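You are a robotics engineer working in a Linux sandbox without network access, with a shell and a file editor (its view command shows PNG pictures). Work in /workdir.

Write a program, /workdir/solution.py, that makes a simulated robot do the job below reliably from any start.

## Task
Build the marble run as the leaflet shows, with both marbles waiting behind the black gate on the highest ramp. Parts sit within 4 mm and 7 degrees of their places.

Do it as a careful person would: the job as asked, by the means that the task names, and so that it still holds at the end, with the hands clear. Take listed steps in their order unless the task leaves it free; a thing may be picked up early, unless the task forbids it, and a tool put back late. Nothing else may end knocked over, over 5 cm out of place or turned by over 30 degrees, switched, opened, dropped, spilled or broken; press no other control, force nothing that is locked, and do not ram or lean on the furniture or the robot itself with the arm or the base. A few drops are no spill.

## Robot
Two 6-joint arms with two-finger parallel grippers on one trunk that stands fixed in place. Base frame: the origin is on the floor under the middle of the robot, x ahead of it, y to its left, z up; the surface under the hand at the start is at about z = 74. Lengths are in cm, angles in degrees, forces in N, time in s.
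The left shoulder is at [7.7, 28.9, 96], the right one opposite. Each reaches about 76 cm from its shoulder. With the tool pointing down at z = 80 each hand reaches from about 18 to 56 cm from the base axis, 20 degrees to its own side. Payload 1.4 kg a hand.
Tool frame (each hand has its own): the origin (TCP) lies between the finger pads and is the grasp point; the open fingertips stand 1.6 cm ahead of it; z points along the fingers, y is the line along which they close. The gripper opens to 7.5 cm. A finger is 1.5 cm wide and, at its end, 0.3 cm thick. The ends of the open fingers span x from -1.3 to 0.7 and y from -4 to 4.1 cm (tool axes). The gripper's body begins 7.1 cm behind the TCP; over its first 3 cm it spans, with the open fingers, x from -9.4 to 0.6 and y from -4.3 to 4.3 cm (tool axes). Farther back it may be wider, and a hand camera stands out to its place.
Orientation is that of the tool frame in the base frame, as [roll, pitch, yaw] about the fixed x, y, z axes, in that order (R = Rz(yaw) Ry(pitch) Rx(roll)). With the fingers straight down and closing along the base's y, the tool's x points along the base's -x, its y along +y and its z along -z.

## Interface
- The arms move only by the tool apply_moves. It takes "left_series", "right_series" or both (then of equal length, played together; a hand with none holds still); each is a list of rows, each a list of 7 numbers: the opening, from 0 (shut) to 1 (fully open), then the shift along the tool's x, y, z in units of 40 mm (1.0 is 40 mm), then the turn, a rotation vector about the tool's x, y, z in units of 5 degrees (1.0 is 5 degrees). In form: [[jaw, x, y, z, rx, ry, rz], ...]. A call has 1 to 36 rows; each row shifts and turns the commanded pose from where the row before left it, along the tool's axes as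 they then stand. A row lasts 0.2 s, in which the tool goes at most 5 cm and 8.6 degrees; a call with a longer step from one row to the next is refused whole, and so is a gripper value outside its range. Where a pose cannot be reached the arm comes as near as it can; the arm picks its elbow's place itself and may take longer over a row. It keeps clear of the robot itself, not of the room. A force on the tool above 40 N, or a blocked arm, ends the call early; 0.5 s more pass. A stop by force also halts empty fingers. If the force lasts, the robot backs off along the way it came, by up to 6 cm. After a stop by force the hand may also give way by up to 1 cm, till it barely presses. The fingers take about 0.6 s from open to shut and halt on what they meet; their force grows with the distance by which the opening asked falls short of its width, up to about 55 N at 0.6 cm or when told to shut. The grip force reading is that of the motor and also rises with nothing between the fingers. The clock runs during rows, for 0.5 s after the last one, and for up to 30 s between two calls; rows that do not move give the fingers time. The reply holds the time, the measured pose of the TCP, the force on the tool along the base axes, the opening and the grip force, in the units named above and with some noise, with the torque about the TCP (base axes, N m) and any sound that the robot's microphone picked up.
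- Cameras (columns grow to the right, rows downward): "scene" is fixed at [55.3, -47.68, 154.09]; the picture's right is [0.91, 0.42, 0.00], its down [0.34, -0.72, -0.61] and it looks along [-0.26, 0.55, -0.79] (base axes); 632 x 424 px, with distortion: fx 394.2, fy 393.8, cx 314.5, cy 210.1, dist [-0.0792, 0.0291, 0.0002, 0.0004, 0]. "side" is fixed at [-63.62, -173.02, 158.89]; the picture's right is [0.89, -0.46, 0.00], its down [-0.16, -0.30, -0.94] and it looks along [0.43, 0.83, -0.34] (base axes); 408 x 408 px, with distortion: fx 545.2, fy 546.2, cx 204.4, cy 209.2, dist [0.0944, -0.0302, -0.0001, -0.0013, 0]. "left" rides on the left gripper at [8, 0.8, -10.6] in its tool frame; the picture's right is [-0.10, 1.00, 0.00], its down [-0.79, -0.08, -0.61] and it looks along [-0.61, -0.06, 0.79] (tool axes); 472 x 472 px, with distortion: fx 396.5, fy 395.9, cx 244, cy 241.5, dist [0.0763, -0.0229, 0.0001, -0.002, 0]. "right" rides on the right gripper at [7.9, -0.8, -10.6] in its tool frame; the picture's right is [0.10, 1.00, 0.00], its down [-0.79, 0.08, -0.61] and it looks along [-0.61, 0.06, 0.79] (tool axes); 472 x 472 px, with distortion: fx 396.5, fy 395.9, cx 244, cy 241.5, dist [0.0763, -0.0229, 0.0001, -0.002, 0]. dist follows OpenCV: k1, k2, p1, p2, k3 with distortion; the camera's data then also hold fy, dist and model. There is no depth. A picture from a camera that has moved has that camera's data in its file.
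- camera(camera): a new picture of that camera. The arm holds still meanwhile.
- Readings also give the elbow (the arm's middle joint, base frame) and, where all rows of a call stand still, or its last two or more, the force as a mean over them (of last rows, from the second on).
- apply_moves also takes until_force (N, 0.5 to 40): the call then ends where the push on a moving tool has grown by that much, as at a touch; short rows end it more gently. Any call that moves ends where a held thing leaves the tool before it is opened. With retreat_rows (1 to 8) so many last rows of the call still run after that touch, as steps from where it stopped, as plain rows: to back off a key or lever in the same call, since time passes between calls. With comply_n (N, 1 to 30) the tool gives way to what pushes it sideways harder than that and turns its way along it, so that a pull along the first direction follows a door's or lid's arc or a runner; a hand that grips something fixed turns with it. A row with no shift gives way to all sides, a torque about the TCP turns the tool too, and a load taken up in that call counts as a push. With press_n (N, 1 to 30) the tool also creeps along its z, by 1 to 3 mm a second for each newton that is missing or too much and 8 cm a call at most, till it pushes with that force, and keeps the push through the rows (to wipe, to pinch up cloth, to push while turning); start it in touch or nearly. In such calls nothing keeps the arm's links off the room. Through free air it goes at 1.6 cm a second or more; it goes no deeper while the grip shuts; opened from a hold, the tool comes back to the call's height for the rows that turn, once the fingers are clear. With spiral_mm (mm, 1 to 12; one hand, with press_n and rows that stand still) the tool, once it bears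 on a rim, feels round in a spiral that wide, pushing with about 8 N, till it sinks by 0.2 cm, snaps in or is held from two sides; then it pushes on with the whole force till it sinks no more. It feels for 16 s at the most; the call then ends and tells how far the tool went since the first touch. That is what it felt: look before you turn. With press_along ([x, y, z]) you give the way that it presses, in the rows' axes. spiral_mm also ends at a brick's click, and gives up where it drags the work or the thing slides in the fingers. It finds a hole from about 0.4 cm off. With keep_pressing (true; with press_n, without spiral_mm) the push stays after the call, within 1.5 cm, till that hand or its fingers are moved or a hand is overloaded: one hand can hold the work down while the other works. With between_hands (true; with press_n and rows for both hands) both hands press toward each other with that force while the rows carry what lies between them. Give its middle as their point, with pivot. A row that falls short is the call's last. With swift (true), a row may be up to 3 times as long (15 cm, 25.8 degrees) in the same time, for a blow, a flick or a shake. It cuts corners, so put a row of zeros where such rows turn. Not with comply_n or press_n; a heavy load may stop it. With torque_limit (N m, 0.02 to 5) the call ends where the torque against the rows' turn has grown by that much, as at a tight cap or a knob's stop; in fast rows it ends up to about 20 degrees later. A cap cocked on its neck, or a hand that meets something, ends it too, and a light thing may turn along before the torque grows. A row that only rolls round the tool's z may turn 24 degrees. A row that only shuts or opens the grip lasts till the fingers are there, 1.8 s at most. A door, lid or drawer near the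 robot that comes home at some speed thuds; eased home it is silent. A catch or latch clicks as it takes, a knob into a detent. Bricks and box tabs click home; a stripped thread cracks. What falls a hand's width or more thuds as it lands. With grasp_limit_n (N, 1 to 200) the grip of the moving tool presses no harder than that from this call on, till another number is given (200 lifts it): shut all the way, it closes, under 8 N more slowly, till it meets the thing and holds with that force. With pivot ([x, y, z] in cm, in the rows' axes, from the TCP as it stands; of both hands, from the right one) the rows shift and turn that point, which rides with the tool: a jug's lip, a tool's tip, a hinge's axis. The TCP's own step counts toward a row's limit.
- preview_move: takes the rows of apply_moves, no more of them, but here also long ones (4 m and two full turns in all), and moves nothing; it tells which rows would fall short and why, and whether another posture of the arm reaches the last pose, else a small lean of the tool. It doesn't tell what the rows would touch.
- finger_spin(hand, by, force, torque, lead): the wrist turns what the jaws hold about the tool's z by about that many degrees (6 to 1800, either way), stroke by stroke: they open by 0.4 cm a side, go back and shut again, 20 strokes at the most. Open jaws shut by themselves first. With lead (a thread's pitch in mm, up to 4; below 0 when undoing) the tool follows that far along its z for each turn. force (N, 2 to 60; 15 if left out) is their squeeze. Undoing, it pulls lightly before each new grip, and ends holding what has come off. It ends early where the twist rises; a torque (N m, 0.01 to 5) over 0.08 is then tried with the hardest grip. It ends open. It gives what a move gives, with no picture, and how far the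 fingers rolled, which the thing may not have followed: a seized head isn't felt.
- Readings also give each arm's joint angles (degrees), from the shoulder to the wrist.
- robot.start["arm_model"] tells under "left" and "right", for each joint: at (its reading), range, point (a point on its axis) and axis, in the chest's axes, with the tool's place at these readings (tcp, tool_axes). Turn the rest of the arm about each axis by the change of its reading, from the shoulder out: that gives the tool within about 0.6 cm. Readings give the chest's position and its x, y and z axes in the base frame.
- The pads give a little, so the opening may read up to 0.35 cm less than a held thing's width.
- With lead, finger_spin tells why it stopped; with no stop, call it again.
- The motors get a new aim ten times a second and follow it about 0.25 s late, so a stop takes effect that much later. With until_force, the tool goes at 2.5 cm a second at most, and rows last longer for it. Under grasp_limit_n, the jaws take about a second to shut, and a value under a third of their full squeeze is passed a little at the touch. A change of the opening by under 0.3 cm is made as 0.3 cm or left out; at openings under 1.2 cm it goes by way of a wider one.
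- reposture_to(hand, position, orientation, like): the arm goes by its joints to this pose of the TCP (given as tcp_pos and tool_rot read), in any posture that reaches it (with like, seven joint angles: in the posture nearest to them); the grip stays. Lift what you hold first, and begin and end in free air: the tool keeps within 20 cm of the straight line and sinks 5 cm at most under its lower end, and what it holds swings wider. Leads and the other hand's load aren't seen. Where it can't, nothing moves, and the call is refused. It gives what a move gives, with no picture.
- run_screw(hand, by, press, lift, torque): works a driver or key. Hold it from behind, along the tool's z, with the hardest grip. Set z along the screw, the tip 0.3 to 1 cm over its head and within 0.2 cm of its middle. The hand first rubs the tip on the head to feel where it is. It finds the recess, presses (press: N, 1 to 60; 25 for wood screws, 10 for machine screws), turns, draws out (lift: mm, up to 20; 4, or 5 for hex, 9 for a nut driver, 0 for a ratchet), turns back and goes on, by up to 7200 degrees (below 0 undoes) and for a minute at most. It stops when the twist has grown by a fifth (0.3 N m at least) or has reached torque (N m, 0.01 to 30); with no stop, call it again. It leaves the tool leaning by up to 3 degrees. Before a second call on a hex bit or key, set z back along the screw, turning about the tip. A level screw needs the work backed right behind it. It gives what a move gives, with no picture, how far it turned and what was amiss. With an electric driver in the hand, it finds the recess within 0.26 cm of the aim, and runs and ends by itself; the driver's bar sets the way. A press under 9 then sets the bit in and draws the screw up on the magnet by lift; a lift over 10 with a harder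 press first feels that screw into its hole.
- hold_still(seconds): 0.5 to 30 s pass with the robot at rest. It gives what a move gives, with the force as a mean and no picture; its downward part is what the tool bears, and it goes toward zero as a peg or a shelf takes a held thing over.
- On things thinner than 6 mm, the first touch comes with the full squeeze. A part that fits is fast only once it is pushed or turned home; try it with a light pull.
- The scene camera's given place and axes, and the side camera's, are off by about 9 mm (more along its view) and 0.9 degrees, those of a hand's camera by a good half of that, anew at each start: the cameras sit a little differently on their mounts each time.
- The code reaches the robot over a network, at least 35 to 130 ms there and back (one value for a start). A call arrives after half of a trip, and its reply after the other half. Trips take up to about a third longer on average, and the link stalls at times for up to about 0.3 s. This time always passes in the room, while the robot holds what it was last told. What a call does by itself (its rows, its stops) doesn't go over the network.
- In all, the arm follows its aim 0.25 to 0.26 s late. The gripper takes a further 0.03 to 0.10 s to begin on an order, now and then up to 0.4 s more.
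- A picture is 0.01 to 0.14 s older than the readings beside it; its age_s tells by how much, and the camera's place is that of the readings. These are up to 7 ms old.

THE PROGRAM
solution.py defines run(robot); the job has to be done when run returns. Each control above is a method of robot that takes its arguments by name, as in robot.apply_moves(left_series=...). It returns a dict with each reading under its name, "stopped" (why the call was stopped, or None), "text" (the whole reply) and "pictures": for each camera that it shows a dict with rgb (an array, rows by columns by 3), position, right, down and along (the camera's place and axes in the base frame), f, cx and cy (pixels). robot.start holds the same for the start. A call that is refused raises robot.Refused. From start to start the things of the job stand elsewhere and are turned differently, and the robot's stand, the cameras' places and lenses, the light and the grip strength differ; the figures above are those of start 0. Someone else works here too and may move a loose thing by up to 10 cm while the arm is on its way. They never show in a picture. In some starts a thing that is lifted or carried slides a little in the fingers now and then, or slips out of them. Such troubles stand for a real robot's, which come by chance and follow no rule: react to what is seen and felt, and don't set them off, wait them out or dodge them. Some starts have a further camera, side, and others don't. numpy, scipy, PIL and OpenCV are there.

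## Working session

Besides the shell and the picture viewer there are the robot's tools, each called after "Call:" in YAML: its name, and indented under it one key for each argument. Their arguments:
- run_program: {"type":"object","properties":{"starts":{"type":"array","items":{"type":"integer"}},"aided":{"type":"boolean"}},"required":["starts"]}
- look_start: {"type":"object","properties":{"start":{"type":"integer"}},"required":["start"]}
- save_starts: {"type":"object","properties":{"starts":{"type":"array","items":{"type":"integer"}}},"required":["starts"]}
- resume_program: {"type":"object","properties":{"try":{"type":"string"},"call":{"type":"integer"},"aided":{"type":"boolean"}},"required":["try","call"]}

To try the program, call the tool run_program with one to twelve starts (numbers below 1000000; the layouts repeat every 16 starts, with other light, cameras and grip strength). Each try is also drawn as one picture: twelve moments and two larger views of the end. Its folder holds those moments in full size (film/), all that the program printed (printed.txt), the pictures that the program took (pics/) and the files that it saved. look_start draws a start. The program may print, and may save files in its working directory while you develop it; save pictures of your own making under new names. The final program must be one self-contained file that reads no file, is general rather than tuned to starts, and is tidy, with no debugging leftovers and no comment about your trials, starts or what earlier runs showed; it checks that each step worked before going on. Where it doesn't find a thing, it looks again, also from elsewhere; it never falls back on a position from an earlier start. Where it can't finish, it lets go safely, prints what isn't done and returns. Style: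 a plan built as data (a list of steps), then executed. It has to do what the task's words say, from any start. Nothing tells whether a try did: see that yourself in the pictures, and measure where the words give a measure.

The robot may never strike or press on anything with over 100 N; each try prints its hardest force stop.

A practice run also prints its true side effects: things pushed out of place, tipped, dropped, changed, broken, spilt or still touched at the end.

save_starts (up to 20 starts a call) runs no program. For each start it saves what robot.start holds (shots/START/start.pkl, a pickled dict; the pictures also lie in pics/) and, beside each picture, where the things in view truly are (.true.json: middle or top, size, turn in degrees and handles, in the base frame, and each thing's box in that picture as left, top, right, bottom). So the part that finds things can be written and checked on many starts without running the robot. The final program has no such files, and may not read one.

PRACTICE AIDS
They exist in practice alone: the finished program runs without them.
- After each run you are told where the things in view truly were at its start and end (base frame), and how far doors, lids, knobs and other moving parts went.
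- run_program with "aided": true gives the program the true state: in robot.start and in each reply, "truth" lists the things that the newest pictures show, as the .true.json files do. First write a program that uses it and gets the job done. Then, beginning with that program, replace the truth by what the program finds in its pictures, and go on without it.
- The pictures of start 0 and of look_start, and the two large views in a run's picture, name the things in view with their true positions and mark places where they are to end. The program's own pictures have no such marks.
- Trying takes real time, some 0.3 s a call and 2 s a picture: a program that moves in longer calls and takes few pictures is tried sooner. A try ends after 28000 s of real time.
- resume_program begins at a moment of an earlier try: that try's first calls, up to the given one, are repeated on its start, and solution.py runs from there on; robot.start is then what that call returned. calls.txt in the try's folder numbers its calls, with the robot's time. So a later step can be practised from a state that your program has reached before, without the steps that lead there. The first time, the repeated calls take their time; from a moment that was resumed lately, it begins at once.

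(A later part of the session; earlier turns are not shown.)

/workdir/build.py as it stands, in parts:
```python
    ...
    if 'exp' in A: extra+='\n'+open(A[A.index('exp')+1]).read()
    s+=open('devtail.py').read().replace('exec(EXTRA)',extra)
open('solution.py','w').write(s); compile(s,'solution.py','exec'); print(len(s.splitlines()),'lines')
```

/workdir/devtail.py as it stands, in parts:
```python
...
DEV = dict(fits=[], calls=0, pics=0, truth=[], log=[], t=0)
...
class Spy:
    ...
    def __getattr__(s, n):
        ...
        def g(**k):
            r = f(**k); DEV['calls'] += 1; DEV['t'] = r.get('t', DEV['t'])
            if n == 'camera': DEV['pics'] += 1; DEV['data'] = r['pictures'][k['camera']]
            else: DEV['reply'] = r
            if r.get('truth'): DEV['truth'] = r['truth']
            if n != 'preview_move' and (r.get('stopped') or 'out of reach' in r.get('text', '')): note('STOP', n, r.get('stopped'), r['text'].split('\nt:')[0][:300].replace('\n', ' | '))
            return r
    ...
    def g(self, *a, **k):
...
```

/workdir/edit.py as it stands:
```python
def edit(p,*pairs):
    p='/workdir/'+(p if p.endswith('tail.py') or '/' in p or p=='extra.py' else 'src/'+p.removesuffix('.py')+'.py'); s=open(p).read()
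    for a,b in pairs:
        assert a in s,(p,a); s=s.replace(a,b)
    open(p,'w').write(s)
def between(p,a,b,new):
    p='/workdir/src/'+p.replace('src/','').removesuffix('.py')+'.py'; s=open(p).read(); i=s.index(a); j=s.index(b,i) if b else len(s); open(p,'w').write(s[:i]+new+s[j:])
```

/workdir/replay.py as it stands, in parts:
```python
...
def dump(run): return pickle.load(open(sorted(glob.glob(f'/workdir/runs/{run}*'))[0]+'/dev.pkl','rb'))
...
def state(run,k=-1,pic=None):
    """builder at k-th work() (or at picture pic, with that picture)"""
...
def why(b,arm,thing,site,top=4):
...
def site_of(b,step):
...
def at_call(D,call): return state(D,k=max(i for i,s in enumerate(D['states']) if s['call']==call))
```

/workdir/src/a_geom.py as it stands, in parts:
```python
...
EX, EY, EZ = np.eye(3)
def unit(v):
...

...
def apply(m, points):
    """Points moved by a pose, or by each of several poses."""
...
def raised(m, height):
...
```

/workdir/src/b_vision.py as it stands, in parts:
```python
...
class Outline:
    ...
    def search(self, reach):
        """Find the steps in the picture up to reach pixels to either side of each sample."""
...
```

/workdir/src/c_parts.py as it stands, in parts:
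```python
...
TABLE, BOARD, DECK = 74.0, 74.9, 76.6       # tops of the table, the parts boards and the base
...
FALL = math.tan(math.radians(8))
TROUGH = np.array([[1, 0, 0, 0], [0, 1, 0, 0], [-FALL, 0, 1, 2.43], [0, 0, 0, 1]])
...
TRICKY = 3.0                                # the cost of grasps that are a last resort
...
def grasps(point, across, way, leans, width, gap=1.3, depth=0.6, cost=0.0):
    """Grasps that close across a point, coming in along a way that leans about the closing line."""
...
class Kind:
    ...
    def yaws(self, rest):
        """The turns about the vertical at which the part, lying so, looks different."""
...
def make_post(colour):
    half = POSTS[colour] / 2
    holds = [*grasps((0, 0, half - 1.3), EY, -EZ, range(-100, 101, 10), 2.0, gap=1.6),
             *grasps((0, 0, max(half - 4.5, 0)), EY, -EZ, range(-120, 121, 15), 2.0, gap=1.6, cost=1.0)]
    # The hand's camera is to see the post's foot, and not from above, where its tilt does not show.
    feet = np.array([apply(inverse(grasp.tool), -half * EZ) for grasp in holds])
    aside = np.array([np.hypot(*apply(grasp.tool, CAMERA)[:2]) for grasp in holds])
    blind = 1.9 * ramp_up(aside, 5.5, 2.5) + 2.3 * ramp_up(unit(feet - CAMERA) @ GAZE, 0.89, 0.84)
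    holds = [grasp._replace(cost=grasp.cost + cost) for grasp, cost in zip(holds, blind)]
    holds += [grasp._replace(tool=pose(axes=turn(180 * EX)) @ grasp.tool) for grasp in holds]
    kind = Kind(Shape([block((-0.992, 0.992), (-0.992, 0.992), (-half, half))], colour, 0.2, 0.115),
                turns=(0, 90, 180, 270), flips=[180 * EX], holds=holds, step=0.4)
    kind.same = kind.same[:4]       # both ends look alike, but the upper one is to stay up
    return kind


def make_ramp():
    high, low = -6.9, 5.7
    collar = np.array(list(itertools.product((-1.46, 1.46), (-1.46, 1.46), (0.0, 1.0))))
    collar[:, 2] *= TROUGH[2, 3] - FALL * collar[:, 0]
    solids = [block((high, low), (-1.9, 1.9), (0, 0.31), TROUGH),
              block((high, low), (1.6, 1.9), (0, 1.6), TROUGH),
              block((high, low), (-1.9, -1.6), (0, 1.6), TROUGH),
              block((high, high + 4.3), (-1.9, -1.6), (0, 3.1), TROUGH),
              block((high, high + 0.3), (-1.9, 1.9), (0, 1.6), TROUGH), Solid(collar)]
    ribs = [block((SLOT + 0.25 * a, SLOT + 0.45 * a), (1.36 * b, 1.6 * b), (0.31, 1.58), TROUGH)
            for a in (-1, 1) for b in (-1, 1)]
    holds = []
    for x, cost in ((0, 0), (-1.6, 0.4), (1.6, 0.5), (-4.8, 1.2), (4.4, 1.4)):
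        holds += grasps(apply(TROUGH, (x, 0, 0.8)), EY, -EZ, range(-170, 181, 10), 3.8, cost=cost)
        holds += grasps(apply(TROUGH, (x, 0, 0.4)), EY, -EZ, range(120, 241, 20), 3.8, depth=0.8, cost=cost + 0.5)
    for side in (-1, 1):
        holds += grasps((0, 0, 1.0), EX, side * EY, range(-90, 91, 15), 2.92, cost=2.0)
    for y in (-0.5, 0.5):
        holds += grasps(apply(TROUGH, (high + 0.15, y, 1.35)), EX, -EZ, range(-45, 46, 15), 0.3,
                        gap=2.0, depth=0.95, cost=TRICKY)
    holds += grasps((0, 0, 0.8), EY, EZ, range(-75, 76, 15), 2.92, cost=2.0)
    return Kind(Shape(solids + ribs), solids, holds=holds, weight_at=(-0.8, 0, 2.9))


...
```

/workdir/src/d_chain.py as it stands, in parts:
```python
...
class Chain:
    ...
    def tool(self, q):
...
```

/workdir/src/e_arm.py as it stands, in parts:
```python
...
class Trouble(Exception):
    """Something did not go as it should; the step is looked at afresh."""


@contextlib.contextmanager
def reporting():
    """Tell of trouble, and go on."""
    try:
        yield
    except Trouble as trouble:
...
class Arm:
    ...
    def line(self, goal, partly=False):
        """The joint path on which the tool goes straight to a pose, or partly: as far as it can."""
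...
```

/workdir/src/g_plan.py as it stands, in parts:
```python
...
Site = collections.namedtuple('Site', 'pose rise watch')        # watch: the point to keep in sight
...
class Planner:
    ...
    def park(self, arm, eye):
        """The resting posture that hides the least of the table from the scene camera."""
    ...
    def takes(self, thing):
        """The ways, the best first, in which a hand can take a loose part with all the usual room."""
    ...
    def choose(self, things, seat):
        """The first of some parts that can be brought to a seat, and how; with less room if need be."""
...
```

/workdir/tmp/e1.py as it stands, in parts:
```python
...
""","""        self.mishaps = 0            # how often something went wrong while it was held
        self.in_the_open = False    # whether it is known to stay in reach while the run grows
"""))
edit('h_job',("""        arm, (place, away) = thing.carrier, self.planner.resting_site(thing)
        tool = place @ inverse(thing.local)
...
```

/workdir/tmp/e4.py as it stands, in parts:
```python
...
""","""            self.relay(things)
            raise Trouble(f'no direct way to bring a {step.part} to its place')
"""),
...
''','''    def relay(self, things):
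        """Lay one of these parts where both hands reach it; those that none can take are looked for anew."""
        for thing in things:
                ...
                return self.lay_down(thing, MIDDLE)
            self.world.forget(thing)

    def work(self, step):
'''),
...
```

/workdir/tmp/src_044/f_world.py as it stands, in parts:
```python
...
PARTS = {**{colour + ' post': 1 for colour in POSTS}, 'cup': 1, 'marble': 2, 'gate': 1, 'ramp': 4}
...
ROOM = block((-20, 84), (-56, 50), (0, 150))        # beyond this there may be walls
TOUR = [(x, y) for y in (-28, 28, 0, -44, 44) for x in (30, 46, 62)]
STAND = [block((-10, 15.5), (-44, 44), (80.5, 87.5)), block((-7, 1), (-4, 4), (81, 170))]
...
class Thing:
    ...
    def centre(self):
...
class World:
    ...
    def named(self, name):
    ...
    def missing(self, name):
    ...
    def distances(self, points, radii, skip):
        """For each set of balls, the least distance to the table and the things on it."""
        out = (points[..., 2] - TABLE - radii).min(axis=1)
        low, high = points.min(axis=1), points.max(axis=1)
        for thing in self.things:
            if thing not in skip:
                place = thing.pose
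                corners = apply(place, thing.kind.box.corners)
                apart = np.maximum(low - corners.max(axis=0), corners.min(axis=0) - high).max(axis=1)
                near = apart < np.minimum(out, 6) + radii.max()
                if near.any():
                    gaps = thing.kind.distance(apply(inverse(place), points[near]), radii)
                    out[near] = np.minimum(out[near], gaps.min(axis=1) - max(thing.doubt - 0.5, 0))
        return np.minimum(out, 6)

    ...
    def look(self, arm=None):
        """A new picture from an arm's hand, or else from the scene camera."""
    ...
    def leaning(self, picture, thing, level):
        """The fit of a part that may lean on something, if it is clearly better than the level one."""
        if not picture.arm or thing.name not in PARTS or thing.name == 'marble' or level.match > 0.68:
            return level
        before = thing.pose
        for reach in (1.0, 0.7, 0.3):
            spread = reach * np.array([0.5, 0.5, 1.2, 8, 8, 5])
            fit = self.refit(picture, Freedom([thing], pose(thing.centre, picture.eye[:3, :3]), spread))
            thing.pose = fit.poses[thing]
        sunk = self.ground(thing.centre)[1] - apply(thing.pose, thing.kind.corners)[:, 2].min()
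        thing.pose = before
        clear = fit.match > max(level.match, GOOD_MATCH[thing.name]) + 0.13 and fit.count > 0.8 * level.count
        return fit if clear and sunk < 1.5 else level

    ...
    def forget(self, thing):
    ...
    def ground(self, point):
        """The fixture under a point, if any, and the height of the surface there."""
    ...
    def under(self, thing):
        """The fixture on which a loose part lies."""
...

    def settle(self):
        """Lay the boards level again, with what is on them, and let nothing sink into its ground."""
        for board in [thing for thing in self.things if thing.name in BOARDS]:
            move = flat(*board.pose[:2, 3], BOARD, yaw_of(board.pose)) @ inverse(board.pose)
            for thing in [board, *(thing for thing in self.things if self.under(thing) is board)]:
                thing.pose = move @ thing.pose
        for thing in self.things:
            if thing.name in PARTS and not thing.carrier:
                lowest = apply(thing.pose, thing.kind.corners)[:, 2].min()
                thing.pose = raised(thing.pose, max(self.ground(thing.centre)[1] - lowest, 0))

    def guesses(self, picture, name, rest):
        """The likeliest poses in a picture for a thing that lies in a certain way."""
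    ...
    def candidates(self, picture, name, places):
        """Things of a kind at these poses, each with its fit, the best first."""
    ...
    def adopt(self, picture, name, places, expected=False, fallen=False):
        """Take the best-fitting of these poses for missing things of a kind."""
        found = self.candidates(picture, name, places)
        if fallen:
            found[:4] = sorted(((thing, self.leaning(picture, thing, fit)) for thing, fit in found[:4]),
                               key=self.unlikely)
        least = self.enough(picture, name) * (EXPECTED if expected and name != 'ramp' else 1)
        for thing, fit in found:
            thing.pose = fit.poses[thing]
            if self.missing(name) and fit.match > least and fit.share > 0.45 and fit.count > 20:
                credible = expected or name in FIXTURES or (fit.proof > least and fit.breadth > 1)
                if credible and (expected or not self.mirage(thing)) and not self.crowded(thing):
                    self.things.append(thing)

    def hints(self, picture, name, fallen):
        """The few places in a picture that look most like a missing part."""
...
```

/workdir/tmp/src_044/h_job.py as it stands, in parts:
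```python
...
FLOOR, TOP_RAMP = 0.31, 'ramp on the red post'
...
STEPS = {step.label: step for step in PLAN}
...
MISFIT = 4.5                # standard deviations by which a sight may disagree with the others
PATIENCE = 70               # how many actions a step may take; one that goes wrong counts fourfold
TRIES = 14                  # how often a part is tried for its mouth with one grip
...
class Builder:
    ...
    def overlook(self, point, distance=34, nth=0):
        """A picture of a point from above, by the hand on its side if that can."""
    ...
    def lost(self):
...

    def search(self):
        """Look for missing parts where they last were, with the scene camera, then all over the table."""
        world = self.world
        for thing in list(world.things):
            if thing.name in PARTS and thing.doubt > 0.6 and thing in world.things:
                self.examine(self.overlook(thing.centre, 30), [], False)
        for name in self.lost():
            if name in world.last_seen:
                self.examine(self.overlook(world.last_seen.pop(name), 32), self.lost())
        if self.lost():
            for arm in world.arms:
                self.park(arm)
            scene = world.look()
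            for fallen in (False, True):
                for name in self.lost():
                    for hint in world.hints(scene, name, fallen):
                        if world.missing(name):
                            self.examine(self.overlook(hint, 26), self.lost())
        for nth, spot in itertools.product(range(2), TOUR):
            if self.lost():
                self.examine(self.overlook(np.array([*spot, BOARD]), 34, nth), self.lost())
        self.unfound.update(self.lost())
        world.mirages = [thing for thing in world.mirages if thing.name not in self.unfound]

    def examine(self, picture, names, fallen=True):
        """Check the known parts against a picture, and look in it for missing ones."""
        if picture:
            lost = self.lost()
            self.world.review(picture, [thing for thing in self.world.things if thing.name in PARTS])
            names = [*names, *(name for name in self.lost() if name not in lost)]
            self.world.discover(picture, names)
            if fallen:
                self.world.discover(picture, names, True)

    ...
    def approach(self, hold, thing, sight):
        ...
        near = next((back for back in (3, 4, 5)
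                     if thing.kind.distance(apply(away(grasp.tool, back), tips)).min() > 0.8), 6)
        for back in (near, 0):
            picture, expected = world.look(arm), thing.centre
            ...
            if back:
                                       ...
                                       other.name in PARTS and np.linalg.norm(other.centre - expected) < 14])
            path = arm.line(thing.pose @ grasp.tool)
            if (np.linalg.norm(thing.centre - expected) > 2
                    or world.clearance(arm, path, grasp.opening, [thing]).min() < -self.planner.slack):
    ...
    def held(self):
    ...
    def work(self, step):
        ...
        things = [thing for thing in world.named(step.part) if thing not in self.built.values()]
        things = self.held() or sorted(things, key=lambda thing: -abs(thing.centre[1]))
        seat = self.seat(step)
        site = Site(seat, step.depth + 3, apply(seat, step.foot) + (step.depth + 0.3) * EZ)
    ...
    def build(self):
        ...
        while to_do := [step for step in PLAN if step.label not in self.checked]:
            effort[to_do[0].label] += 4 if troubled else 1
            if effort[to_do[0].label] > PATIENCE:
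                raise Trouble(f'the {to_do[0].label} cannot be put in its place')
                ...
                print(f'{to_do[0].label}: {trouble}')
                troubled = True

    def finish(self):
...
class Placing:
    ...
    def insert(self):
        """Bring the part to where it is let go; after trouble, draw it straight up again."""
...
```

View /workdir/tmp/m.png

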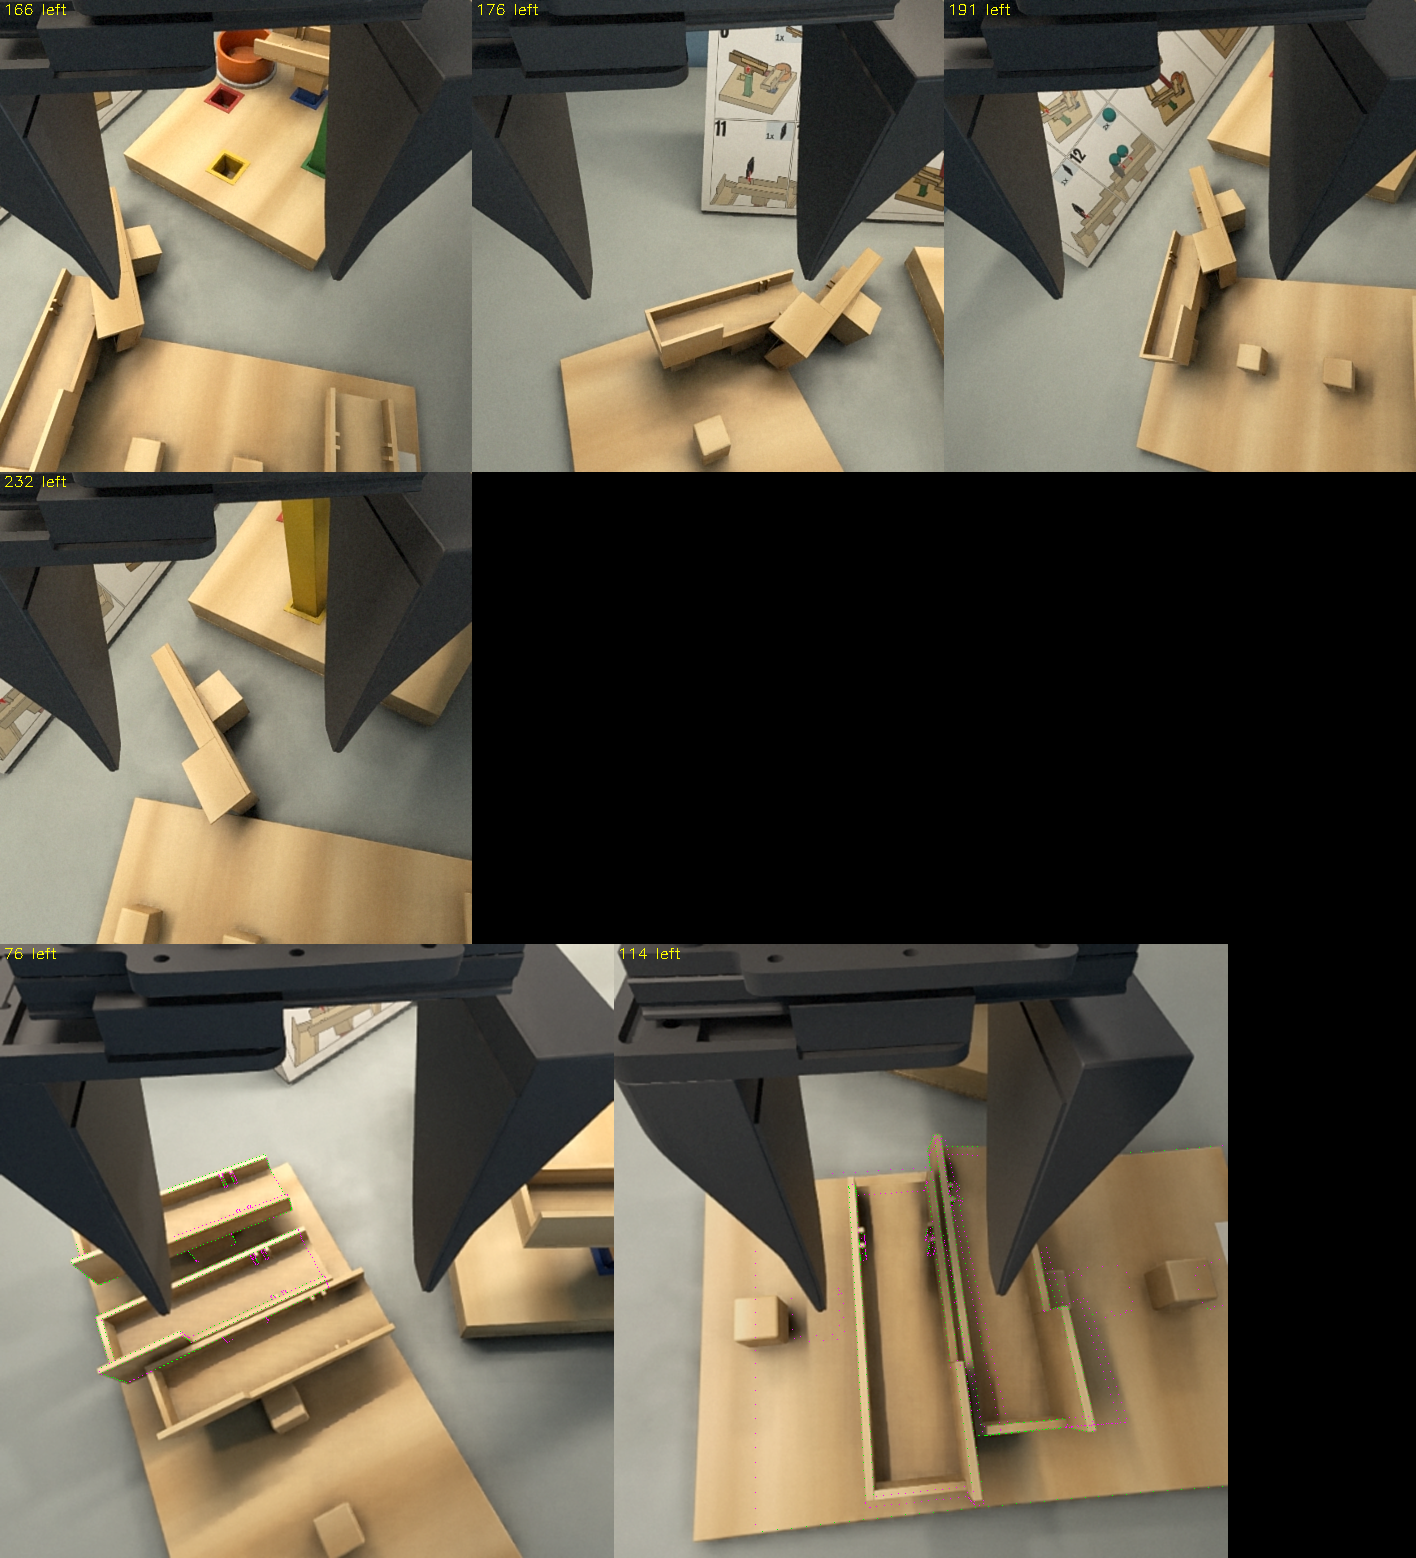

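```bash
cd /workdir && python3 - <<'EOF'
from replay import *
import time
D=dump('048_start144')
keep={n:D['shots'][n] for n in list(range(160,260))}
small=dict(D,shots=keep,states=[s for s in D['states'] if s['call']<1000]); pickle.dump(small,open('runs/048_start144/dev.pkl','wb')); D=small
for n in (231,232):
    print(n,[(f['names'],round(f['match'],2),f['count'],round(f['share'],2),f['poses'][0][:3,3].round(1).tolist()) for f in D['shots'][n]['fits'] if f['match']>0.55])
b,p=state(D,pic=232); w=b.world; print([(t.name,t.centre.round(1).tolist()) for t in w.named('ramp')],w.missing('ramp'))
k=w.kinds['ramp']
for i,rest in enumerate(k.rests):
    t=time.time(); places=list(w.guesses(p,'ramp',rest)); t1=time.time()-t
    found=w.candidates(p,'ramp',places)
    print(i,rest[2,:].round(2),len(k.yaws(rest)),round(t1,1),round(time.time()-t,1),[(th.centre.round(1).tolist(),round(f.match,2),round(f.proof,2),round(f.breadth,1),round(f.share,2)) for th,f in found[:3]])
EOF
python3 - <<'EOF'
import sys; sys.path.insert(0,'/workdir')
from replay import *
D=dump('048_start146')
small=dict(D,shots={n:D['shots'][n] for n in range(60,165)},states=[s for s in D['states'] if s['call']<600]); pickle.dump(small,open('/workdir/runs/048_start146/dev.pkl','wb'))
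EOF
cat src/b_vision.py | sed -n 250,502p
```

```text
231 [(['ramp'], np.float64(0.71), 503, np.float64(0.98), [24.5, 22.8, 75.3])]
232 [(['ramp'], np.float64(0.74), 435, np.float64(0.98), [45.2, 13.2, 75.9]), (['ramp'], np.float64(0.57), 421, np.float64(0.96), [33.2, 20.5, 75.7]), (['ramp'], np.float64(0.58), 469, np.float64(0.99), [46.7, 20.0, 76.4]), (['ramp'], np.float64(0.63), 446, np.float64(0.93), [47.0, 19.9, 75.6]), (['ramp'], np.float64(0.63), 446, np.float64(0.93), [47.0, 19.9, 75.6]), (['ramp'], np.float64(0.62), 484, np.float64(0.94), [43.6, 14.4, 75.3]), (['ramp'], np.float64(0.62), 484, np.float64(0.94), [43.6, 14.4, 75.3]), (['ramp'], np.float64(0.62), 484, np.float64(0.94), [43.6, 14.4, 75.3])]
[('ramp', [40.4, -7.1, 81.7]), ('ramp', [24.3, 23.3, 78.5]), ('ramp', [36.4, 0.7, 85.3])] 1
0 [0. 0. 1. 0.] 64 3.8 4.6 [([46.0, 17.9, 77.3], np.float64(0.44), np.float64(0.26), np.float64(5.1), np.float64(0.94)), ([46.7, 17.5, 77.0], np.float64(0.42), np.float64(0.27), np.float64(4.7), np.float64(0.96)), ([46.4, 17.6, 77.2], np.float64(0.44), np.float64(0.22), np.float64(5.1), np.float64(0.96))]
1 [0.53 0.   0.85 0.77] 71 5.4 6.5 [([46.0, 17.9, 77.0], np.float64(0.47), np.float64(0.28), np.float64(4.5), np.float64(0.85)), ([48.2, 16.5, 77.2], np.float64(0.45), np.float64(0.21), np.float64(5.0), np.float64(1.0)), ([45.9, 17.9, 77.1], np.float64(0.43), np.float64(0.21), np.float64(5.0), np.float64(1.0))]
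2 [0.  1.  0.  1.9] 69 5.8 6.9 [([46.0, 16.4, 75.9], np.float64(0.47), np.float64(0.3), np.float64(5.2), np.float64(0.97)), ([45.5, 17.0, 75.6], np.float64(0.47), np.float64(0.29), np.float64(5.6), np.float64(0.92)), ([38.9, 9.0, 76.5], np.float64(0.39), np.float64(0.39), np.float64(5.2), np.float64(0.68))]
3 [-0.  -1.   0.   1.9] 69 5.7 6.9 [([45.9, 16.5, 75.9], np.float64(0.74), np.float64(0.74), np.float64(5.9), np.float64(0.98)), ([46.0, 16.6, 75.9], np.float64(0.48), np.float64(0.48), np.float64(5.4), np.float64(1.0)), ([35.2, 18.0, 75.9], np.float64(0.57), np.float64(0.1), np.float64(5.6), np.float64(0.96))]
4 [-0.13 -0.39 -0.91  4.42] 70 5.1 6.3 [([46.7, 17.0, 75.5], np.float64(0.45), np.float64(0.31), np.float64(5.3), np.float64(1.0)), ([44.8, 8.2, 77.5], np.float64(0.47), np.float64(0.19), np.float64(5.9), np.float64(0.67)), ([47.9, 7.1, 78.1], np.float64(0.37), np.float64(0.2), np.float64(3.9), np.float64(0.79))]
        self.weights[~self.rim & (self.tints == 'black')] = 0.15
        # A top face is lighter than the rest, and at a flat angle it mirrors the surroundings.
        facing = np.max([-dot(ray, normal) * (normal @ up > 0.5) for normal in (n1, n2)], axis=0)
        self.glossy = (facing > 0) & (facing < 0.45) & np.isin(self.tints, ('red', 'yellow', 'green', 'blue'))
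        self.tints = np.where((facing > 0) & (self.tints == 'black'), 'grey', self.tints)
        # A marble's rim mirrors its surroundings; its own colour shows only farther in.
        self.insets = [2, 4]
        if 'teal' in self.tints:
            self.insets += [7, max(7, round(0.55 * picture.focal[0] / seen[2, 3]))]
        self.filled = 1.0           # how well a body of one colour has that all round its outline

    def __len__(self):
        return len(self.points)

    def search(self, reach):
        """Find the steps in the picture up to reach pixels to either side of each sample."""
        def shifted(values, by):
            first = values.shape[1] // 2 - reach + by
            return values[:, first:first + 2 * reach + 1]

        extra = max(self.insets)
        steps = np.arange(-reach - extra, reach + extra + 1)
        line = self.pixels[:, None] + steps[:, None] * self.normals[:, None]
        run = 1.5 * self.normals[:, None, ::-1] * (1, -1)
        left, middle, right = (self.picture.sample(line + k * run) for k in (-1, 0, 1))
        colour = (left + middle + right) / 3
        slope = (colour[:, 2:] - colour[:, :-2]) / 2
        size = np.sqrt((slope ** 2).mean(axis=2))
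        askew = np.sqrt((shifted((right - left) / 3, 0) ** 2).mean(axis=2))
        before, here, after = (shifted(size, by) for by in (-1, 0, 1))
        peak = (here > before) & (here >= after)
        self.offsets = steps[extra:-extra] + peak * (after - before) / (4 * here - 2 * (before + after) + 1e-6)
        floor = 1.2 + 0.016 * shifted(colour, 0).mean(axis=2)
        strength = peak * here ** 2 / (here ** 2 + floor ** 2 + 4 * askew ** 2)
        strength *= self.picture.inside(shifted(line, 0), 1)
        rising = np.sign(shifted(slope, 0).sum(axis=2))
        strength *= np.where(rising * self.brighter[:, None] < 0, 0.3, 1)
        filled = np.zeros(len(self))
        for name in set(self.tints) - {''}:
            mine = self.tints == name
            tint, rim = tint_of(colour[mine], name), self.rim[mine, None]
            shaded = ramp_up(colour[mine].sum(axis=2), 90, 50) * ~self.plain[mine, None]
            own = np.maximum(tint, 0.8 * np.maximum(shaded, self.glossy[mine, None]))
            within = np.max([shifted(own, -k) for k in self.insets], axis=0)
            beyond = np.where(rim, np.minimum(shifted(tint, 2), shifted(tint, 4)), shifted(own, 3))
            strength[mine] *= tint_fit(name, rim, within, beyond)
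            filled[mine] = within[:, reach]
        if not self.plain.any() and self.rim.any():
            sides = np.rint(np.arctan2(*self.normals[self.rim].T) * 2 / np.pi).astype(int) % 4
            share = 1 / np.maximum(np.bincount(sides), 10)[sides]
            self.filled = ramp_up(np.average(filled[self.rim], weights=share), 0.4, 0.75)
        self.strength = strength

    def shifts(self, seen):
        """How far each sample has moved across its edge, in pixels, at another pose."""
        moved = self.picture.pixels(apply(seen, self.points)) - self.pixels
        return dot(moved, self.normals)


class Fit:
    """Poses of shapes fitted to the edges in pictures.

    views is a list of (picture, shape, hiders); seen(x) gives, for parameters x, each shape's
    pose in its camera's frame. The parameters start at zero and have the given spread.
    """

    def __init__(self, views, seen, spread, tries=1500):
        self.views, self.seen = views, seen
        self.spread = np.asarray(spread, float)
        self.x = np.zeros(len(self.spread))
        self.match, self.count, self.share, self.score = 0.0, 0, 0.0, 0.0
        self.cover = np.diag(self.spread ** 2)
        if self.trace(None):
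            if tries:
                self.x = self.explore(tries)
            for reach in (5, 3):
                if self.trace(reach):
                    self.x = self.x + self.settle(np.zeros(len(self.x)), (1.5, 1.0, 0.8, 0.8, 0.8))
            if self.trace(3):
                self.judge()

    def trace(self, reach):
        now = self.seen(self.x)
        self.outlines = [Outline(picture, shape, seen, hiders)
                         for (picture, shape, hiders), seen in zip(self.views, now)]
        if sum(map(len, self.outlines)) < 8:
            return False
        columns = []
        for step in np.diag(self.spread * 1e-3):
            moved = self.seen(self.x + step)
            columns.append(np.concatenate([o.shifts(m) for o, m in zip(self.outlines, moved)]))
        self.slopes = np.array(columns).T * 1e3              # pixels for each spread
        if reach is None:
            usual = np.percentile(np.linalg.norm(self.slopes, axis=1), 85)
            reach = int(np.clip(2.5 * usual, 4, 45))
        shown = [o for o in self.outlines if len(o)]
        for outline in shown:
            outline.search(reach)
        self.reach = reach
        self.offsets, self.strength, self.weights = (
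            np.concatenate([getattr(o, name) for o in shown])
            for name in ('offsets', 'strength', 'weights'))
        return True

    def nearness(self, z, width):
        miss = self.offsets - (self.slopes @ z)[:, None]
        return self.strength * np.exp(-0.5 * (miss / width) ** 2)

    def settle(self, z, widths):
        """Least squares toward the nearest strong edges; z is in units of the spread."""
        start = self.x / self.spread
        for width in widths:
            near = self.nearness(z, width) ** 2
            total = near.sum(axis=1) + 1e-9
            aim = (near * self.offsets).sum(axis=1) / total
            weight = self.weights * total / (total + 0.1) / (2 * width ** 2)
            self.firmness = (self.slopes.T * weight) @ self.slopes + np.eye(len(z))
            z = np.linalg.solve(self.firmness, self.slopes.T @ (weight * aim) - start)
        return z * self.spread

    def explore(self, tries):
        """The best of many random poses within the spread, each narrowed down."""
        random = np.random.default_rng(0)
        some = random.permutation(len(self.slopes))[:260]
        slopes, strength = self.slopes[some], self.strength[some] * self.weights[some, None]
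        rows = np.arange(len(some))
        crowd = random.normal(size=(tries, len(self.x)))
        crowd[0] = 0
        widths = [w for w in (5.0, 3.0, 1.8, 1.1) if w <= max(self.reach / 5, 1.1)]
        for width in widths:
            bell = np.exp(-0.5 * (np.arange(-12, 13) / width) ** 2) - 1
            field = ndimage.grey_dilation(strength, structure=bell[None], mode='constant')
            field = np.pad(np.maximum(field, 0), ((0, 0), (1, 1)))
            field[:, 1:-1] -= 0.7 * field[:, 1:-1].mean(axis=1, keepdims=True)
            firm = slopes.T @ slopes / len(some) / width ** 2 + 3 * np.eye(len(self.x))
            scatter = np.linalg.cholesky(np.linalg.inv(firm)).T * 0.5
            for _ in range(2):
                index = np.clip(np.rint(crowd @ slopes.T) + self.reach + 1, 0, field.shape[1] - 1)
                score = field[rows, index.astype(int)].mean(axis=1) - 0.003 * (crowd ** 2).sum(axis=1)
                best = self.distinct(crowd[np.argsort(-score)[:200]], slopes, width, 24)
                crowd = np.repeat(best, tries // 40, axis=0)
                crowd = np.r_[best, crowd + random.normal(size=crowd.shape) @ scatter]
        ends = [self.settle(z, (2.0, 1.5, 1.0, 1.0)) / self.spread for z in best[:10]]
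        scores = [np.average(self.nearness(z, 0.9).max(axis=1), weights=self.weights)
                  - 0.003 * z @ z for z in ends]
        return ends[int(np.argmax(scores))] * self.spread

    @staticmethod
    def distinct(crowd, slopes, width, count):
        shifts = crowd @ slopes[:60].T
        free, chosen = np.ones(len(crowd), bool), []
        while free.any() and len(chosen) < count:
            chosen.append(free.argmax())
            free &= ((shifts - shifts[chosen[-1]]) ** 2).mean(axis=1) > (0.7 * width) ** 2
        return crowd[chosen]

    def judge(self):
        near = self.nearness(np.zeros(len(self.x)), 1.0).max(axis=1)
        near *= np.concatenate([np.full(len(o), o.filled) for o in self.outlines])
        self.match, self.count = np.average(near, weights=self.weights), len(near)
        self.score = float(self.weights @ (near - 0.25))
        self.share = self.count / max(1, sum(o.whole.sum() for o in self.outlines))
        ends = np.cumsum([len(o) for o in self.outlines])
        self.hits = np.split(near, ends[:-1])
        self.settle(np.zeros(len(self.x)), (0.8,))
        self.cover = np.linalg.inv(self.firmness) * np.outer(self.spread, self.spread)

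    @property
    def proof(self):
        """The match, or less if only edges of one direction bear it out, as on a table's edge."""
        if not self.count:
            return 0.0
        doubled = (self.outlines[0].normals @ (1, 1j)) ** 2
        across = (doubled * np.exp(-1j * np.angle(doubled.sum()))).real < 0.5
        weights = self.outlines[0].weights * across
        return min(self.match, 1.55 * (weights @ self.hits[0]) / (weights.sum() + 1))

    @property
    def breadth(self):
        """How wide, in cm, the first shape looks where it is narrowest; a sliver may be a shadow."""
        outline, distance = self.outlines[0], self.seen(self.x)[0][2, 3]
        return min(cv2.minAreaRect(np.float32(outline.pixels))[1]) * distance / outline.picture.focal[0]


class Sweep:
    """A search through one picture for shapes that rest somewhere on a level surface."""

    def __init__(self, picture, shrink):
        self.picture = picture
        self.image, self.mask, self.matrix = picture.straightened(shrink)
        self.slope = [cv2.Sobel(self.image, -1, *axis, scale=1 / 8) for axis in ((1, 0), (0, 1))]
        self.floor = 1.5 + 0.025 * self.image.mean(axis=2)
        self.maps, self.tints = {}, {}

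    def answer(self, way, tint, rim, brighter):
        """A map of how well each pixel suits an edge whose normal points one of 16 ways."""
        key = way, tint, rim, brighter
        if key not in self.maps:
            c, s = math.cos(way * np.pi / 8), math.sin(way * np.pi / 8)
            across, askew = c * self.slope[0] + s * self.slope[1], c * self.slope[1] - s * self.slope[0]
            power, stray = (cv2.transform(v * v, np.full((1, 3), 1 / 3)) for v in (across, askew))
            strength = power / (power + self.floor ** 2 + 6 * stray)
            if brighter:
                strength *= np.where(across[..., 1] * brighter < 0, np.float32(0.2), np.float32(1))
            if tint:
                if tint not in self.tints:
                    self.tints[tint] = tint_of(self.image, tint).astype(np.float32)
                within, beyond = (cv2.warpAffine(self.tints[tint], np.float32([[1, 0, k * c], [0, 1, k * s]]),
                                                 strength.shape[::-1]) for k in (1.2, -2))
                strength *= tint_fit(tint, rim, within, beyond)
            strength = cv2.GaussianBlur(cv2.dilate(strength, np.ones((3, 3))), (0, 0), 0.7)
            self.maps[key] = np.where(self.mask > 0.3, np.float32(0.1),
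                                      strength - 0.5 * cv2.blur(strength, (15, 15)))
        return self.maps[key]

    def scores(self, shape, placed, step, cells):
        """How well the shape suits the picture on a grid of places round the given pose."""
        to_camera = inverse(self.picture.eye)
        outline = Outline(self.picture, shape, to_camera @ placed, whole_view=True)
        some = np.unique(np.linspace(0, len(outline) - 1, min(len(outline), 70)).astype(int))
        corner = pose((-step * (cells // 2), -step * (cells // 2), 0)) @ placed
        starts = apply(to_camera @ corner, outline.points[some]) @ self.matrix.T
        grid = self.matrix @ to_camera[:3, :3] * step
        ways = np.rint(np.arctan2(*outline.normals[some].T[::-1]) * 8 / np.pi).astype(int) % 16
        total = np.zeros((cells, cells), np.float32)
        for i, start, way in zip(some, starts, ways):
            grid[:, 2] = start
            answer = self.answer(way, outline.tints[i], outline.rim[i], outline.brighter[i])
            total += outline.weights[i] * cv2.warpPerspective(
                answer, grid, (cells, cells), flags=cv2.INTER_NEAREST | cv2.WARP_INVERSE_MAP)
        return total / max(outline.weights[some].sum(), 6)

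    def best(self, shape, lying, yaws, area, step, count):
        """The likeliest poses with their scores. area is (x0, x1, y0, y1)."""
        x0, x1, y0, y1 = area
        middle = np.array([(x0 + x1) / 2, (y0 + y1) / 2, lying[2, 3]])
        width = 0.4 * np.linalg.norm(middle - self.picture.eye[:3, 3])
        width = min(width, max(x1 - x0, y1 - y0))
        cells = 2 * math.ceil(width / step / 2) + 1
        found = []
        for x, y in itertools.product(*(low + width * (np.arange(math.ceil((high - low) / width)) + 0.5)
                                        for low, high in ((x0, x1), (y0, y1)))):
            corners = np.array([x, y, middle[2]]) + circle(width * 0.6, 0, 8)
            if not self.picture.shows(corners).any():
                continue
            stack = np.array([self.scores(shape, flat(x, y, 0, yaw) @ lying, step, cells) for yaw in yaws])
            size = (min(len(yaws), 5), 5, 5)
            peaks = np.argwhere(stack == ndimage.maximum_filter(stack, size, mode=('wrap', 'nearest', 'nearest')))
            for k, j, i in peaks[np.argsort(-stack[tuple(peaks.T)])[:count]]:
                at = np.array([x, y]) + step * (np.array([i, j]) - cells // 2)
                if at[0] <= x1 and at[1] <= y1:
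                    found.append((stack[k, j, i], flat(*at, 0, yaws[k]) @ lying))
        return sorted(found, key=lambda item: -item[0])[:count]
```

```bash
cd /workdir && ./lg 048_start144 | grep -v "lined up\|pressed\|entered\|CHECK\|held by\|resync\|grip " | cut -c1-250 | awk '/WORK ramp on the red post/{f=1} f' | sed -n 1,32p; python3 - <<'EOF'
from replay import *
import time
D=dump('048_start144')
ks=[s['call'] for s in D['states']]; print(ks[-8:])
for call in (787,839,ks[-3]):
    b=at_call(D,call); w=b.world; print(call,[(t.centre.round(1).tolist(),t.doubt) for t in w.named('ramp') if not t.carrier])
b=at_call(D,839); w=b.world; th=[t for t in w.named('ramp') if not t.carrier][0]
for arm in w.arms: why(b,arm,th,Site(th.pose,4.5,th.centre))
print([(h.arm.name,round(h.cost,1),h.grasp.width,h.grasp.tool[:3,3].round(1).tolist(),h.grasp.tool[:3,2].round(1).tolist()) for h in b.planner.takes(th)])
EOF
```

```text
[917c 275p 1260s] WORK ramp on the red post
[917c 275p 1261s] route ramp [45.94 16.47 75.92] None
[917c 275p 1261s] route ramp [45.94 16.47 75.92] None
[999c 275p 1262s] route ramp [45.94 16.47 75.92] None
[999c 275p 1262s] forget ramp [45.94 16.47 75.92]
[999c 275p 1262s] TROUBLE no direct way to bring a ramp to its place
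[999c 275p 1262s] WORK ramp on the red post
[1016c 280p 1365s] route ramp [22.72 -26.65 78.32] None
[1016c 280p 1366s] route ramp [22.72 -26.65 78.32] ['take right .4 [-6.8 .8 5.6] [. -.5 -.9]', 'pass left 3.4 [1.8 . 3.6] [-.5 . -.9]', 'put left 2.5 [1.8 . 3.6] [-.5 . -.9]']
[1018c 281p 1367s] forget ramp [22.72 -26.65 78.32]
[1018c 281p 1371s] TROUBLE the ramp is not where it was
[1020c 282p 1372s] WORK ramp on the red post
[1110c 317p 2127s] TROUBLE no direct way to bring a ramp to its place
[1110c 317p 2127s] WORK ramp on the red post
[1119c 320p 2188s] route ramp [45.92 16.43 75.92] None
[1119c 320p 2189s] route ramp [45.92 16.43 75.92] None
[1173c 320p 2190s] route ramp [45.92 16.43 75.92] None
[1173c 320p 2190s] forget ramp [45.92 16.43 75.92]
[1173c 320p 2190s] TROUBLE no direct way to bring a ramp to its place
[1173c 320p 2190s] WORK ramp on the red post
[1188c 325p 2321s] route ramp [22.74 -26.57 78.24] None
[1188c 325p 2322s] route ramp [22.74 -26.57 78.24] ['take right .2 [-6.8 -.4 5.7] [. -.3 -1.]', 'pass left 3.7 [.6 . 3.5] [-.8 . -.6]', 'put left 3.2 [.6 . 3.5] [-.8 . -.6]']
[1191c 326p 2322s] forget ramp [22.74 -26.57 78.24]
[1191c 326p 2327s] TROUBLE the ramp is not where it was
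[1193c 327p 2329s] WORK ramp on the red post
[1282c 361p 3435s] TROUBLE no direct way to bring a ramp to its place
[1282c 361p 3435s] WORK ramp on the red post
[1297c 365p 3555s] route ramp [46.24 16.5 75.92] None
[1297c 365p 3555s] route ramp [46.24 16.5 75.92] None
[1351c 365p 3556s] route ramp [46.24 16.5 75.92] None
[1351c 365p 3556s] forget ramp [46.24 16.5 75.92]
[1351c 365p 3556s] TROUBLE no direct way to bring a ramp to its place
[849, 853, 860, 864, 878, 890, 917, 999]
787 [([24.4, 23.2, 78.6], 0.3)]
839 [([45.9, 16.5, 75.9], 0.5)]
890 [([45.9, 16.5, 75.9], 0.5)]
     right withdrawn 360 2.92 [ 0.93  0.38 -0.  ] [12.3  7.1  0.6 13.1 14.3] [-3.3 -3.3 -3.3 -1.4 -1. ] [(-3.3, 'base hand'), (-3.3, 'blue post hand')]
     right raised 360 2.92 [ 0.93  0.38 -0.  ] [12.3 13.4 16.  13.1 14.3] [-3.3 -1.1 -1.3 -1.4 -1. ] [(-3.3, 'base hand'), (-3.3, 'blue post hand')]
     right withdrawn 386 2.92 [ 0.99 -0.14 -0.  ] [14.  11.9 10.  14.7 15.9] [-3.3 -3.3 -3.3 -2.  -1.6] [(-3.3, 'base hand'), (-3.3, 'blue post hand')]
     right raised 386 2.92 [ 0.99 -0.14 -0.  ] [14.  15.1 17.6 14.7 15.9] [-3.3 -2.  -0.8 -2.  -1.6] [(-3.3, 'base hand'), (-3.3, 'blue post hand')]
     left raised 405 0.3 [-0.28 -0.65 -0.71] [1.9 1.9 1.8 1.9 1.8] [-0.4  2.1  4.3  1.5  2.7] [(-0.4, 'ramp board hand'), (0.5, 'base hand')]
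     left withdrawn 406 0.3 [-0.28 -0.65 -0.71] [21.4 15.8  7.8 18.8 16. ] [-1.2  0.1  3.  -0.7  1. ] [(-1.2, 'ramp board hand'), (-0.5, 'ramp board arm')]
     left raised 406 0.3 [-0.28 -0.65 -0.71] [21.4 17.9 12.5 18.8 16. ] [-1.2 -0.1  3.5 -0.7  1. ] [(-1.2, 'ramp board hand'), (-0.5, 'ramp board arm')]
     left withdrawn 405 0.3 [-0.28 -0.65 -0.71] [ 1.9 -0.  -2.5  1.9  1.8] [-0.4  2.3  3.8  1.5  2.7] [(-0.4, 'ramp board hand'), (0.5, 'base hand')]
[]
```

```bash
cd /workdir && cat > tmp/e5.py <<'EOF'
import sys; sys.path.insert(0,'/workdir')
from edit import *
edit('devtail.py',("""            r = f(**k); DEV['calls']""","""            if time.process_time() > 750: raise RuntimeError('practice limit')
            r = f(**k); DEV['calls']"""))
edit('e_arm',('''    """Something did not go as it should; the step is looked at afresh."""
''','''    """Something did not go as it should; the step is looked at afresh."""
    weight = 4          # as how many actions it counts


class DeadEnd(Trouble):
    """A part is not found, or no grasp brings it to its place."""
    weight = 13
'''))
edit('c_parts',("""             *grasps((0, 0, max(half - 4.5, 0)), EY, -EZ, range(-120, 121, 15), 2.0, gap=1.6, cost=1.0)]
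""","""             *grasps((0, 0, max(half - 4.5, 0)), EY, -EZ, range(-120, 121, 15), 2.0, gap=1.6, cost=1.0),
             *grasps((0, 0, half - 1.3), EY, -EZ, (-100, -75, 75, 100), 2.0, gap=1.6, depth=1.2, cost=1.0)]
"""),
("""        holds += grasps((0, 0, 1.0), EX, side * EY, range(-90, 91, 15), 2.92, cost=2.0)
""","""        holds += grasps((0, 0, 1.0), EX, side * EY, range(-90, 91, 15), 2.92, cost=2.0)
        for x in (-4.6, -2.3, 2.4, 4.4):        # across a wall and the floor, for a ramp that lies on its side
            wall = 3.1 if side > 0 and x < -2.6 else 1.6
            holds += grasps(apply(TROUGH, (x, -1.7 * side, wall / 2)), unit((FALL, 0, 1)), side * EY,
                            range(-45, 46, 15), 0.99 * wall, gap=1.8, depth=0.4, cost=TRICKY)
"""))
edit('f_world',("""        self.in_the_open = False    # whether it is known to stay in reach while the run grows
""","""        self.in_the_open = False    # whether it is known to stay in reach while the run grows
        self.refound = False        # whether it was lost, and so may lie on top of others
"""),
("""                    self.things.append(thing)

    def hints""","""                    thing.refound = name in self.last_seen and not expected
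                    self.things.append(thing)

    def hints"""),
("""        for thing in self.things:
            if thing.name in PARTS and not thing.carrier:
                lowest = apply(thing.pose, thing.kind.corners)[:, 2].min()
                thing.pose = raised(thing.pose, max(self.ground(thing.centre)[1] - lowest, 0))
""","""        for thing in self.things:
            if thing.name in PARTS and not thing.carrier:
                thing.pose = raised(thing.pose, self.sunk(thing))
"""),
("""    def settle(self):""","""    def sunk(self, thing):
        \"\"\"How deep a part seems to be in its ground.\"\"\"
        return max(self.ground(thing.centre)[1] - apply(thing.pose, thing.kind.corners)[:, 2].min(), 0)

    def settle(self):"""),
("""        sunk = self.ground(thing.centre)[1] - apply(thing.pose, thing.kind.corners)[:, 2].min()
""","""        sunk = self.sunk(thing)
"""))
between('h_job','    def search(self):','    def examine(','''    def search(self):
        """Look for missing parts where they last were, with the scene camera, then all over the table."""
        world = self.world
        for thing in list(world.things):
            if thing.name in PARTS and thing.doubt > 0.6 and thing in world.things:
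                self.examine(self.overlook(thing.centre, 30, thing.mishaps), [], False)
        places = [world.last_seen[name] for name in self.lost() if name in world.last_seen]
        self.sweep(places, 32, 0)
        if self.lost():
            for arm in world.arms:
                self.park(arm)
            scene = world.look()
            for fallen, name in itertools.product((False, True), self.lost()):
                if world.missing(name):
                    self.sweep(world.hints(scene, name, fallen), 26, 0)
        tour = sorted(TOUR, key=lambda spot: min((np.linalg.norm(spot - place) for place in places), default=0))
        self.sweep(2 * places + tour, 34, len(places))
        self.unfound.update(self.lost())
        world.mirages = [thing for thing in world.mirages if thing.name not in self.unfound]

    def sweep(self, spots, distance, nth):
        """Look at some spots for as long as a part is missing."""
        for spot in spots:
            if self.lost():
                self.examine(self.overlook(spot, distance, nth), self.lost())

''')
edit('f_world',("TOUR = [(x, y) for y in (-28, 28, 0, -44, 44) for x in (30, 46, 62)]","TOUR = [np.array([x, y, BOARD]) for y in (-28, 28, 0, -44, 44) for x in (28, 45, 62)]"))
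edit('h_job',("""            path = arm.line(thing.pose @ grasp.tool)
""","""            path = arm.line(raised(thing.pose @ grasp.tool, 0 if world.under(thing) else world.sunk(thing)))
"""),
("""            self.world.forget(thing)

    def work(""","""            thing.doubt, thing.mishaps = 0.7, thing.mishaps + 1
            if thing.mishaps > 2:
                self.world.forget(thing)

    def work("""),
("those that none can take are looked for anew","those that none can take get a new look"),
("""        things = self.held() or sorted(things, key=lambda thing: -abs(thing.centre[1]))
""","""        things = self.held() or sorted(things, key=lambda thing: (not thing.refound, -abs(thing.centre[1])))
"""),
("raise Trouble(f'no direct way to bring a {step.part} to its place')","raise DeadEnd(f'no direct way to bring a {step.part} to its place' if things else f'no {step.part} is found')"),
("""            effort[to_do[0].label] += 4 if troubled else 1
""","""            effort[to_do[0].label] += 1
"""),
("""                troubled = True
""","""                effort[to_do[0].label] += trouble.weight
                troubled = True
"""),
("PATIENCE = 70               # how many actions a step may take; one that goes wrong counts fourfold","PATIENCE = 80               # how many actions a step may take"))
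EOF
python3 tmp/e5.py; grep -n "def unit" -A4 src/a_geom.py; python3 - <<'EOF'
from replay import *
import time
D=dump('048_start144')
b=at_call(D,917); w=b.world; th=[t for t in w.named('ramp') if not t.carrier][0]; k=th.kind
print(len(k.grasps),[(g.tool[:3,3].round(1).tolist(),g.tool[:3,2].round(1).tolist(),g.tool[:3,0].round(1).tolist()) for g in k.grasps if g.width==2.92 and abs(g.tool[1,2])>0.7])
print(collections.Counter((round(g.width,2),round(g.tool[0,3])) for g in k.grasps if g.cost>=3 and g.width>1))
t=time.time(); thing,actions=b.planner.choose([th],site_of(b,STEPS[TOP_RAMP]))
print(b.planner.slack,w.daring,actions and [(v,h.arm.name,round(float(h.cost),1),round(float(h.grasp.cost),1),h.grasp.width,h.grasp.tool[:3,3].round(1).tolist(),h.grasp.tool[:3,2].round(1).tolist()) for v,h,o in actions],round(time.time()-t,1))
D=dump('048_start146')
b=at_call(D,339); w=b.world; ths=sorted([t for t in w.named('ramp') if not t.carrier],key=lambda t:t.centre[0])
t=time.time(); thing,actions=b.planner.choose(ths,site_of(b,STEPS['ramp on the yellow post']))
print(thing.centre,b.planner.slack,w.daring,actions and [(v,h.arm.name,round(float(h.cost),1),round(float(h.grasp.cost),1),h.grasp.width,h.grasp.tool[:3,3].round(1).tolist(),h.grasp.tool[:3,2].round(1).tolist()) for v,h,o in actions],round(time.time()-t,1))
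EOF
```

```text
6:def unit(v):
7-    v = np.asarray(v, float)
8-    return v / np.maximum(np.linalg.norm(v, axis=-1, keepdims=True), 1e-12)
9-
10-
474 [([0.0, 0.6, 1.2], [0.0, -1.0, 0.0], [0.0, 0.0, 1.0]), ([0.0, -0.6, 1.2], [0.0, 1.0, 0.0], [0.0, 0.0, 1.0]), ([0.0, 0.6, 1.0], [0.0, -1.0, 0.3], [0.0, 0.3, 1.0]), ([0.0, -0.6, 1.0], [0.0, 1.0, 0.3], [0.0, -0.3, 1.0]), ([0.0, 0.6, 0.8], [0.0, -0.9, 0.5], [0.0, 0.5, 0.9]), ([0.0, -0.6, 0.8], [0.0, 0.9, 0.5], [0.0, -0.5, 0.9]), ([0.0, 0.3, 0.5], [0.0, -0.7, 0.7], [0.0, -0.7, -0.7]), ([0.0, -0.3, 0.5], [0.0, 0.7, 0.7], [0.0, 0.7, -0.7])]
Counter({(1.58, 4): 16, (1.58, 5): 10, (1.58, -5): 9, (3.07, -5): 9, (1.58, 2): 8, (1.58, -2): 6, (1.58, -4): 4, (3.07, -4): 4, (1.58, -3): 1})
0.4 0 [('take', 'left', 0.0, 3.0, 3.069, [-4.7, -2.1, 4.6], [0.0, 1.0, 0.0]), ('pass', 'right', 4.8, 1.5, 3.8, [-5.1, 0.0, 4.5], [0.6, 0.0, -0.8]), ('put', 'right', 0.9, 1.5, 3.8, [-5.1, 0.0, 4.5], [0.6, 0.0, -0.8])] 2.8
[41.74 27.34 78.56] 0.4 0 [('take', 'left', 3.0, 1.4, 3.8, [4.6, 0.0, 3.2], [0.0, 0.0, -1.0]), ('pass', 'right', 5.0, 1.6, 3.8, [-5.4, 0.0, 4.1], [0.9, 0.0, -0.5]), ('put', 'right', 2.3, 1.6, 3.8, [-5.4, 0.0, 4.1], [0.9, 0.0, -0.5])] 2.8
```

```bash
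cd /workdir && sed -i 's/self.sweep(2 \* places + tour, 34, len(places))/self.sweep(2 * places + tour, 34, 1)/' src/h_job.py && python3 build.py resume 048_start144 917
```

```text
resume 048_start144 call 917
3000 lines
```

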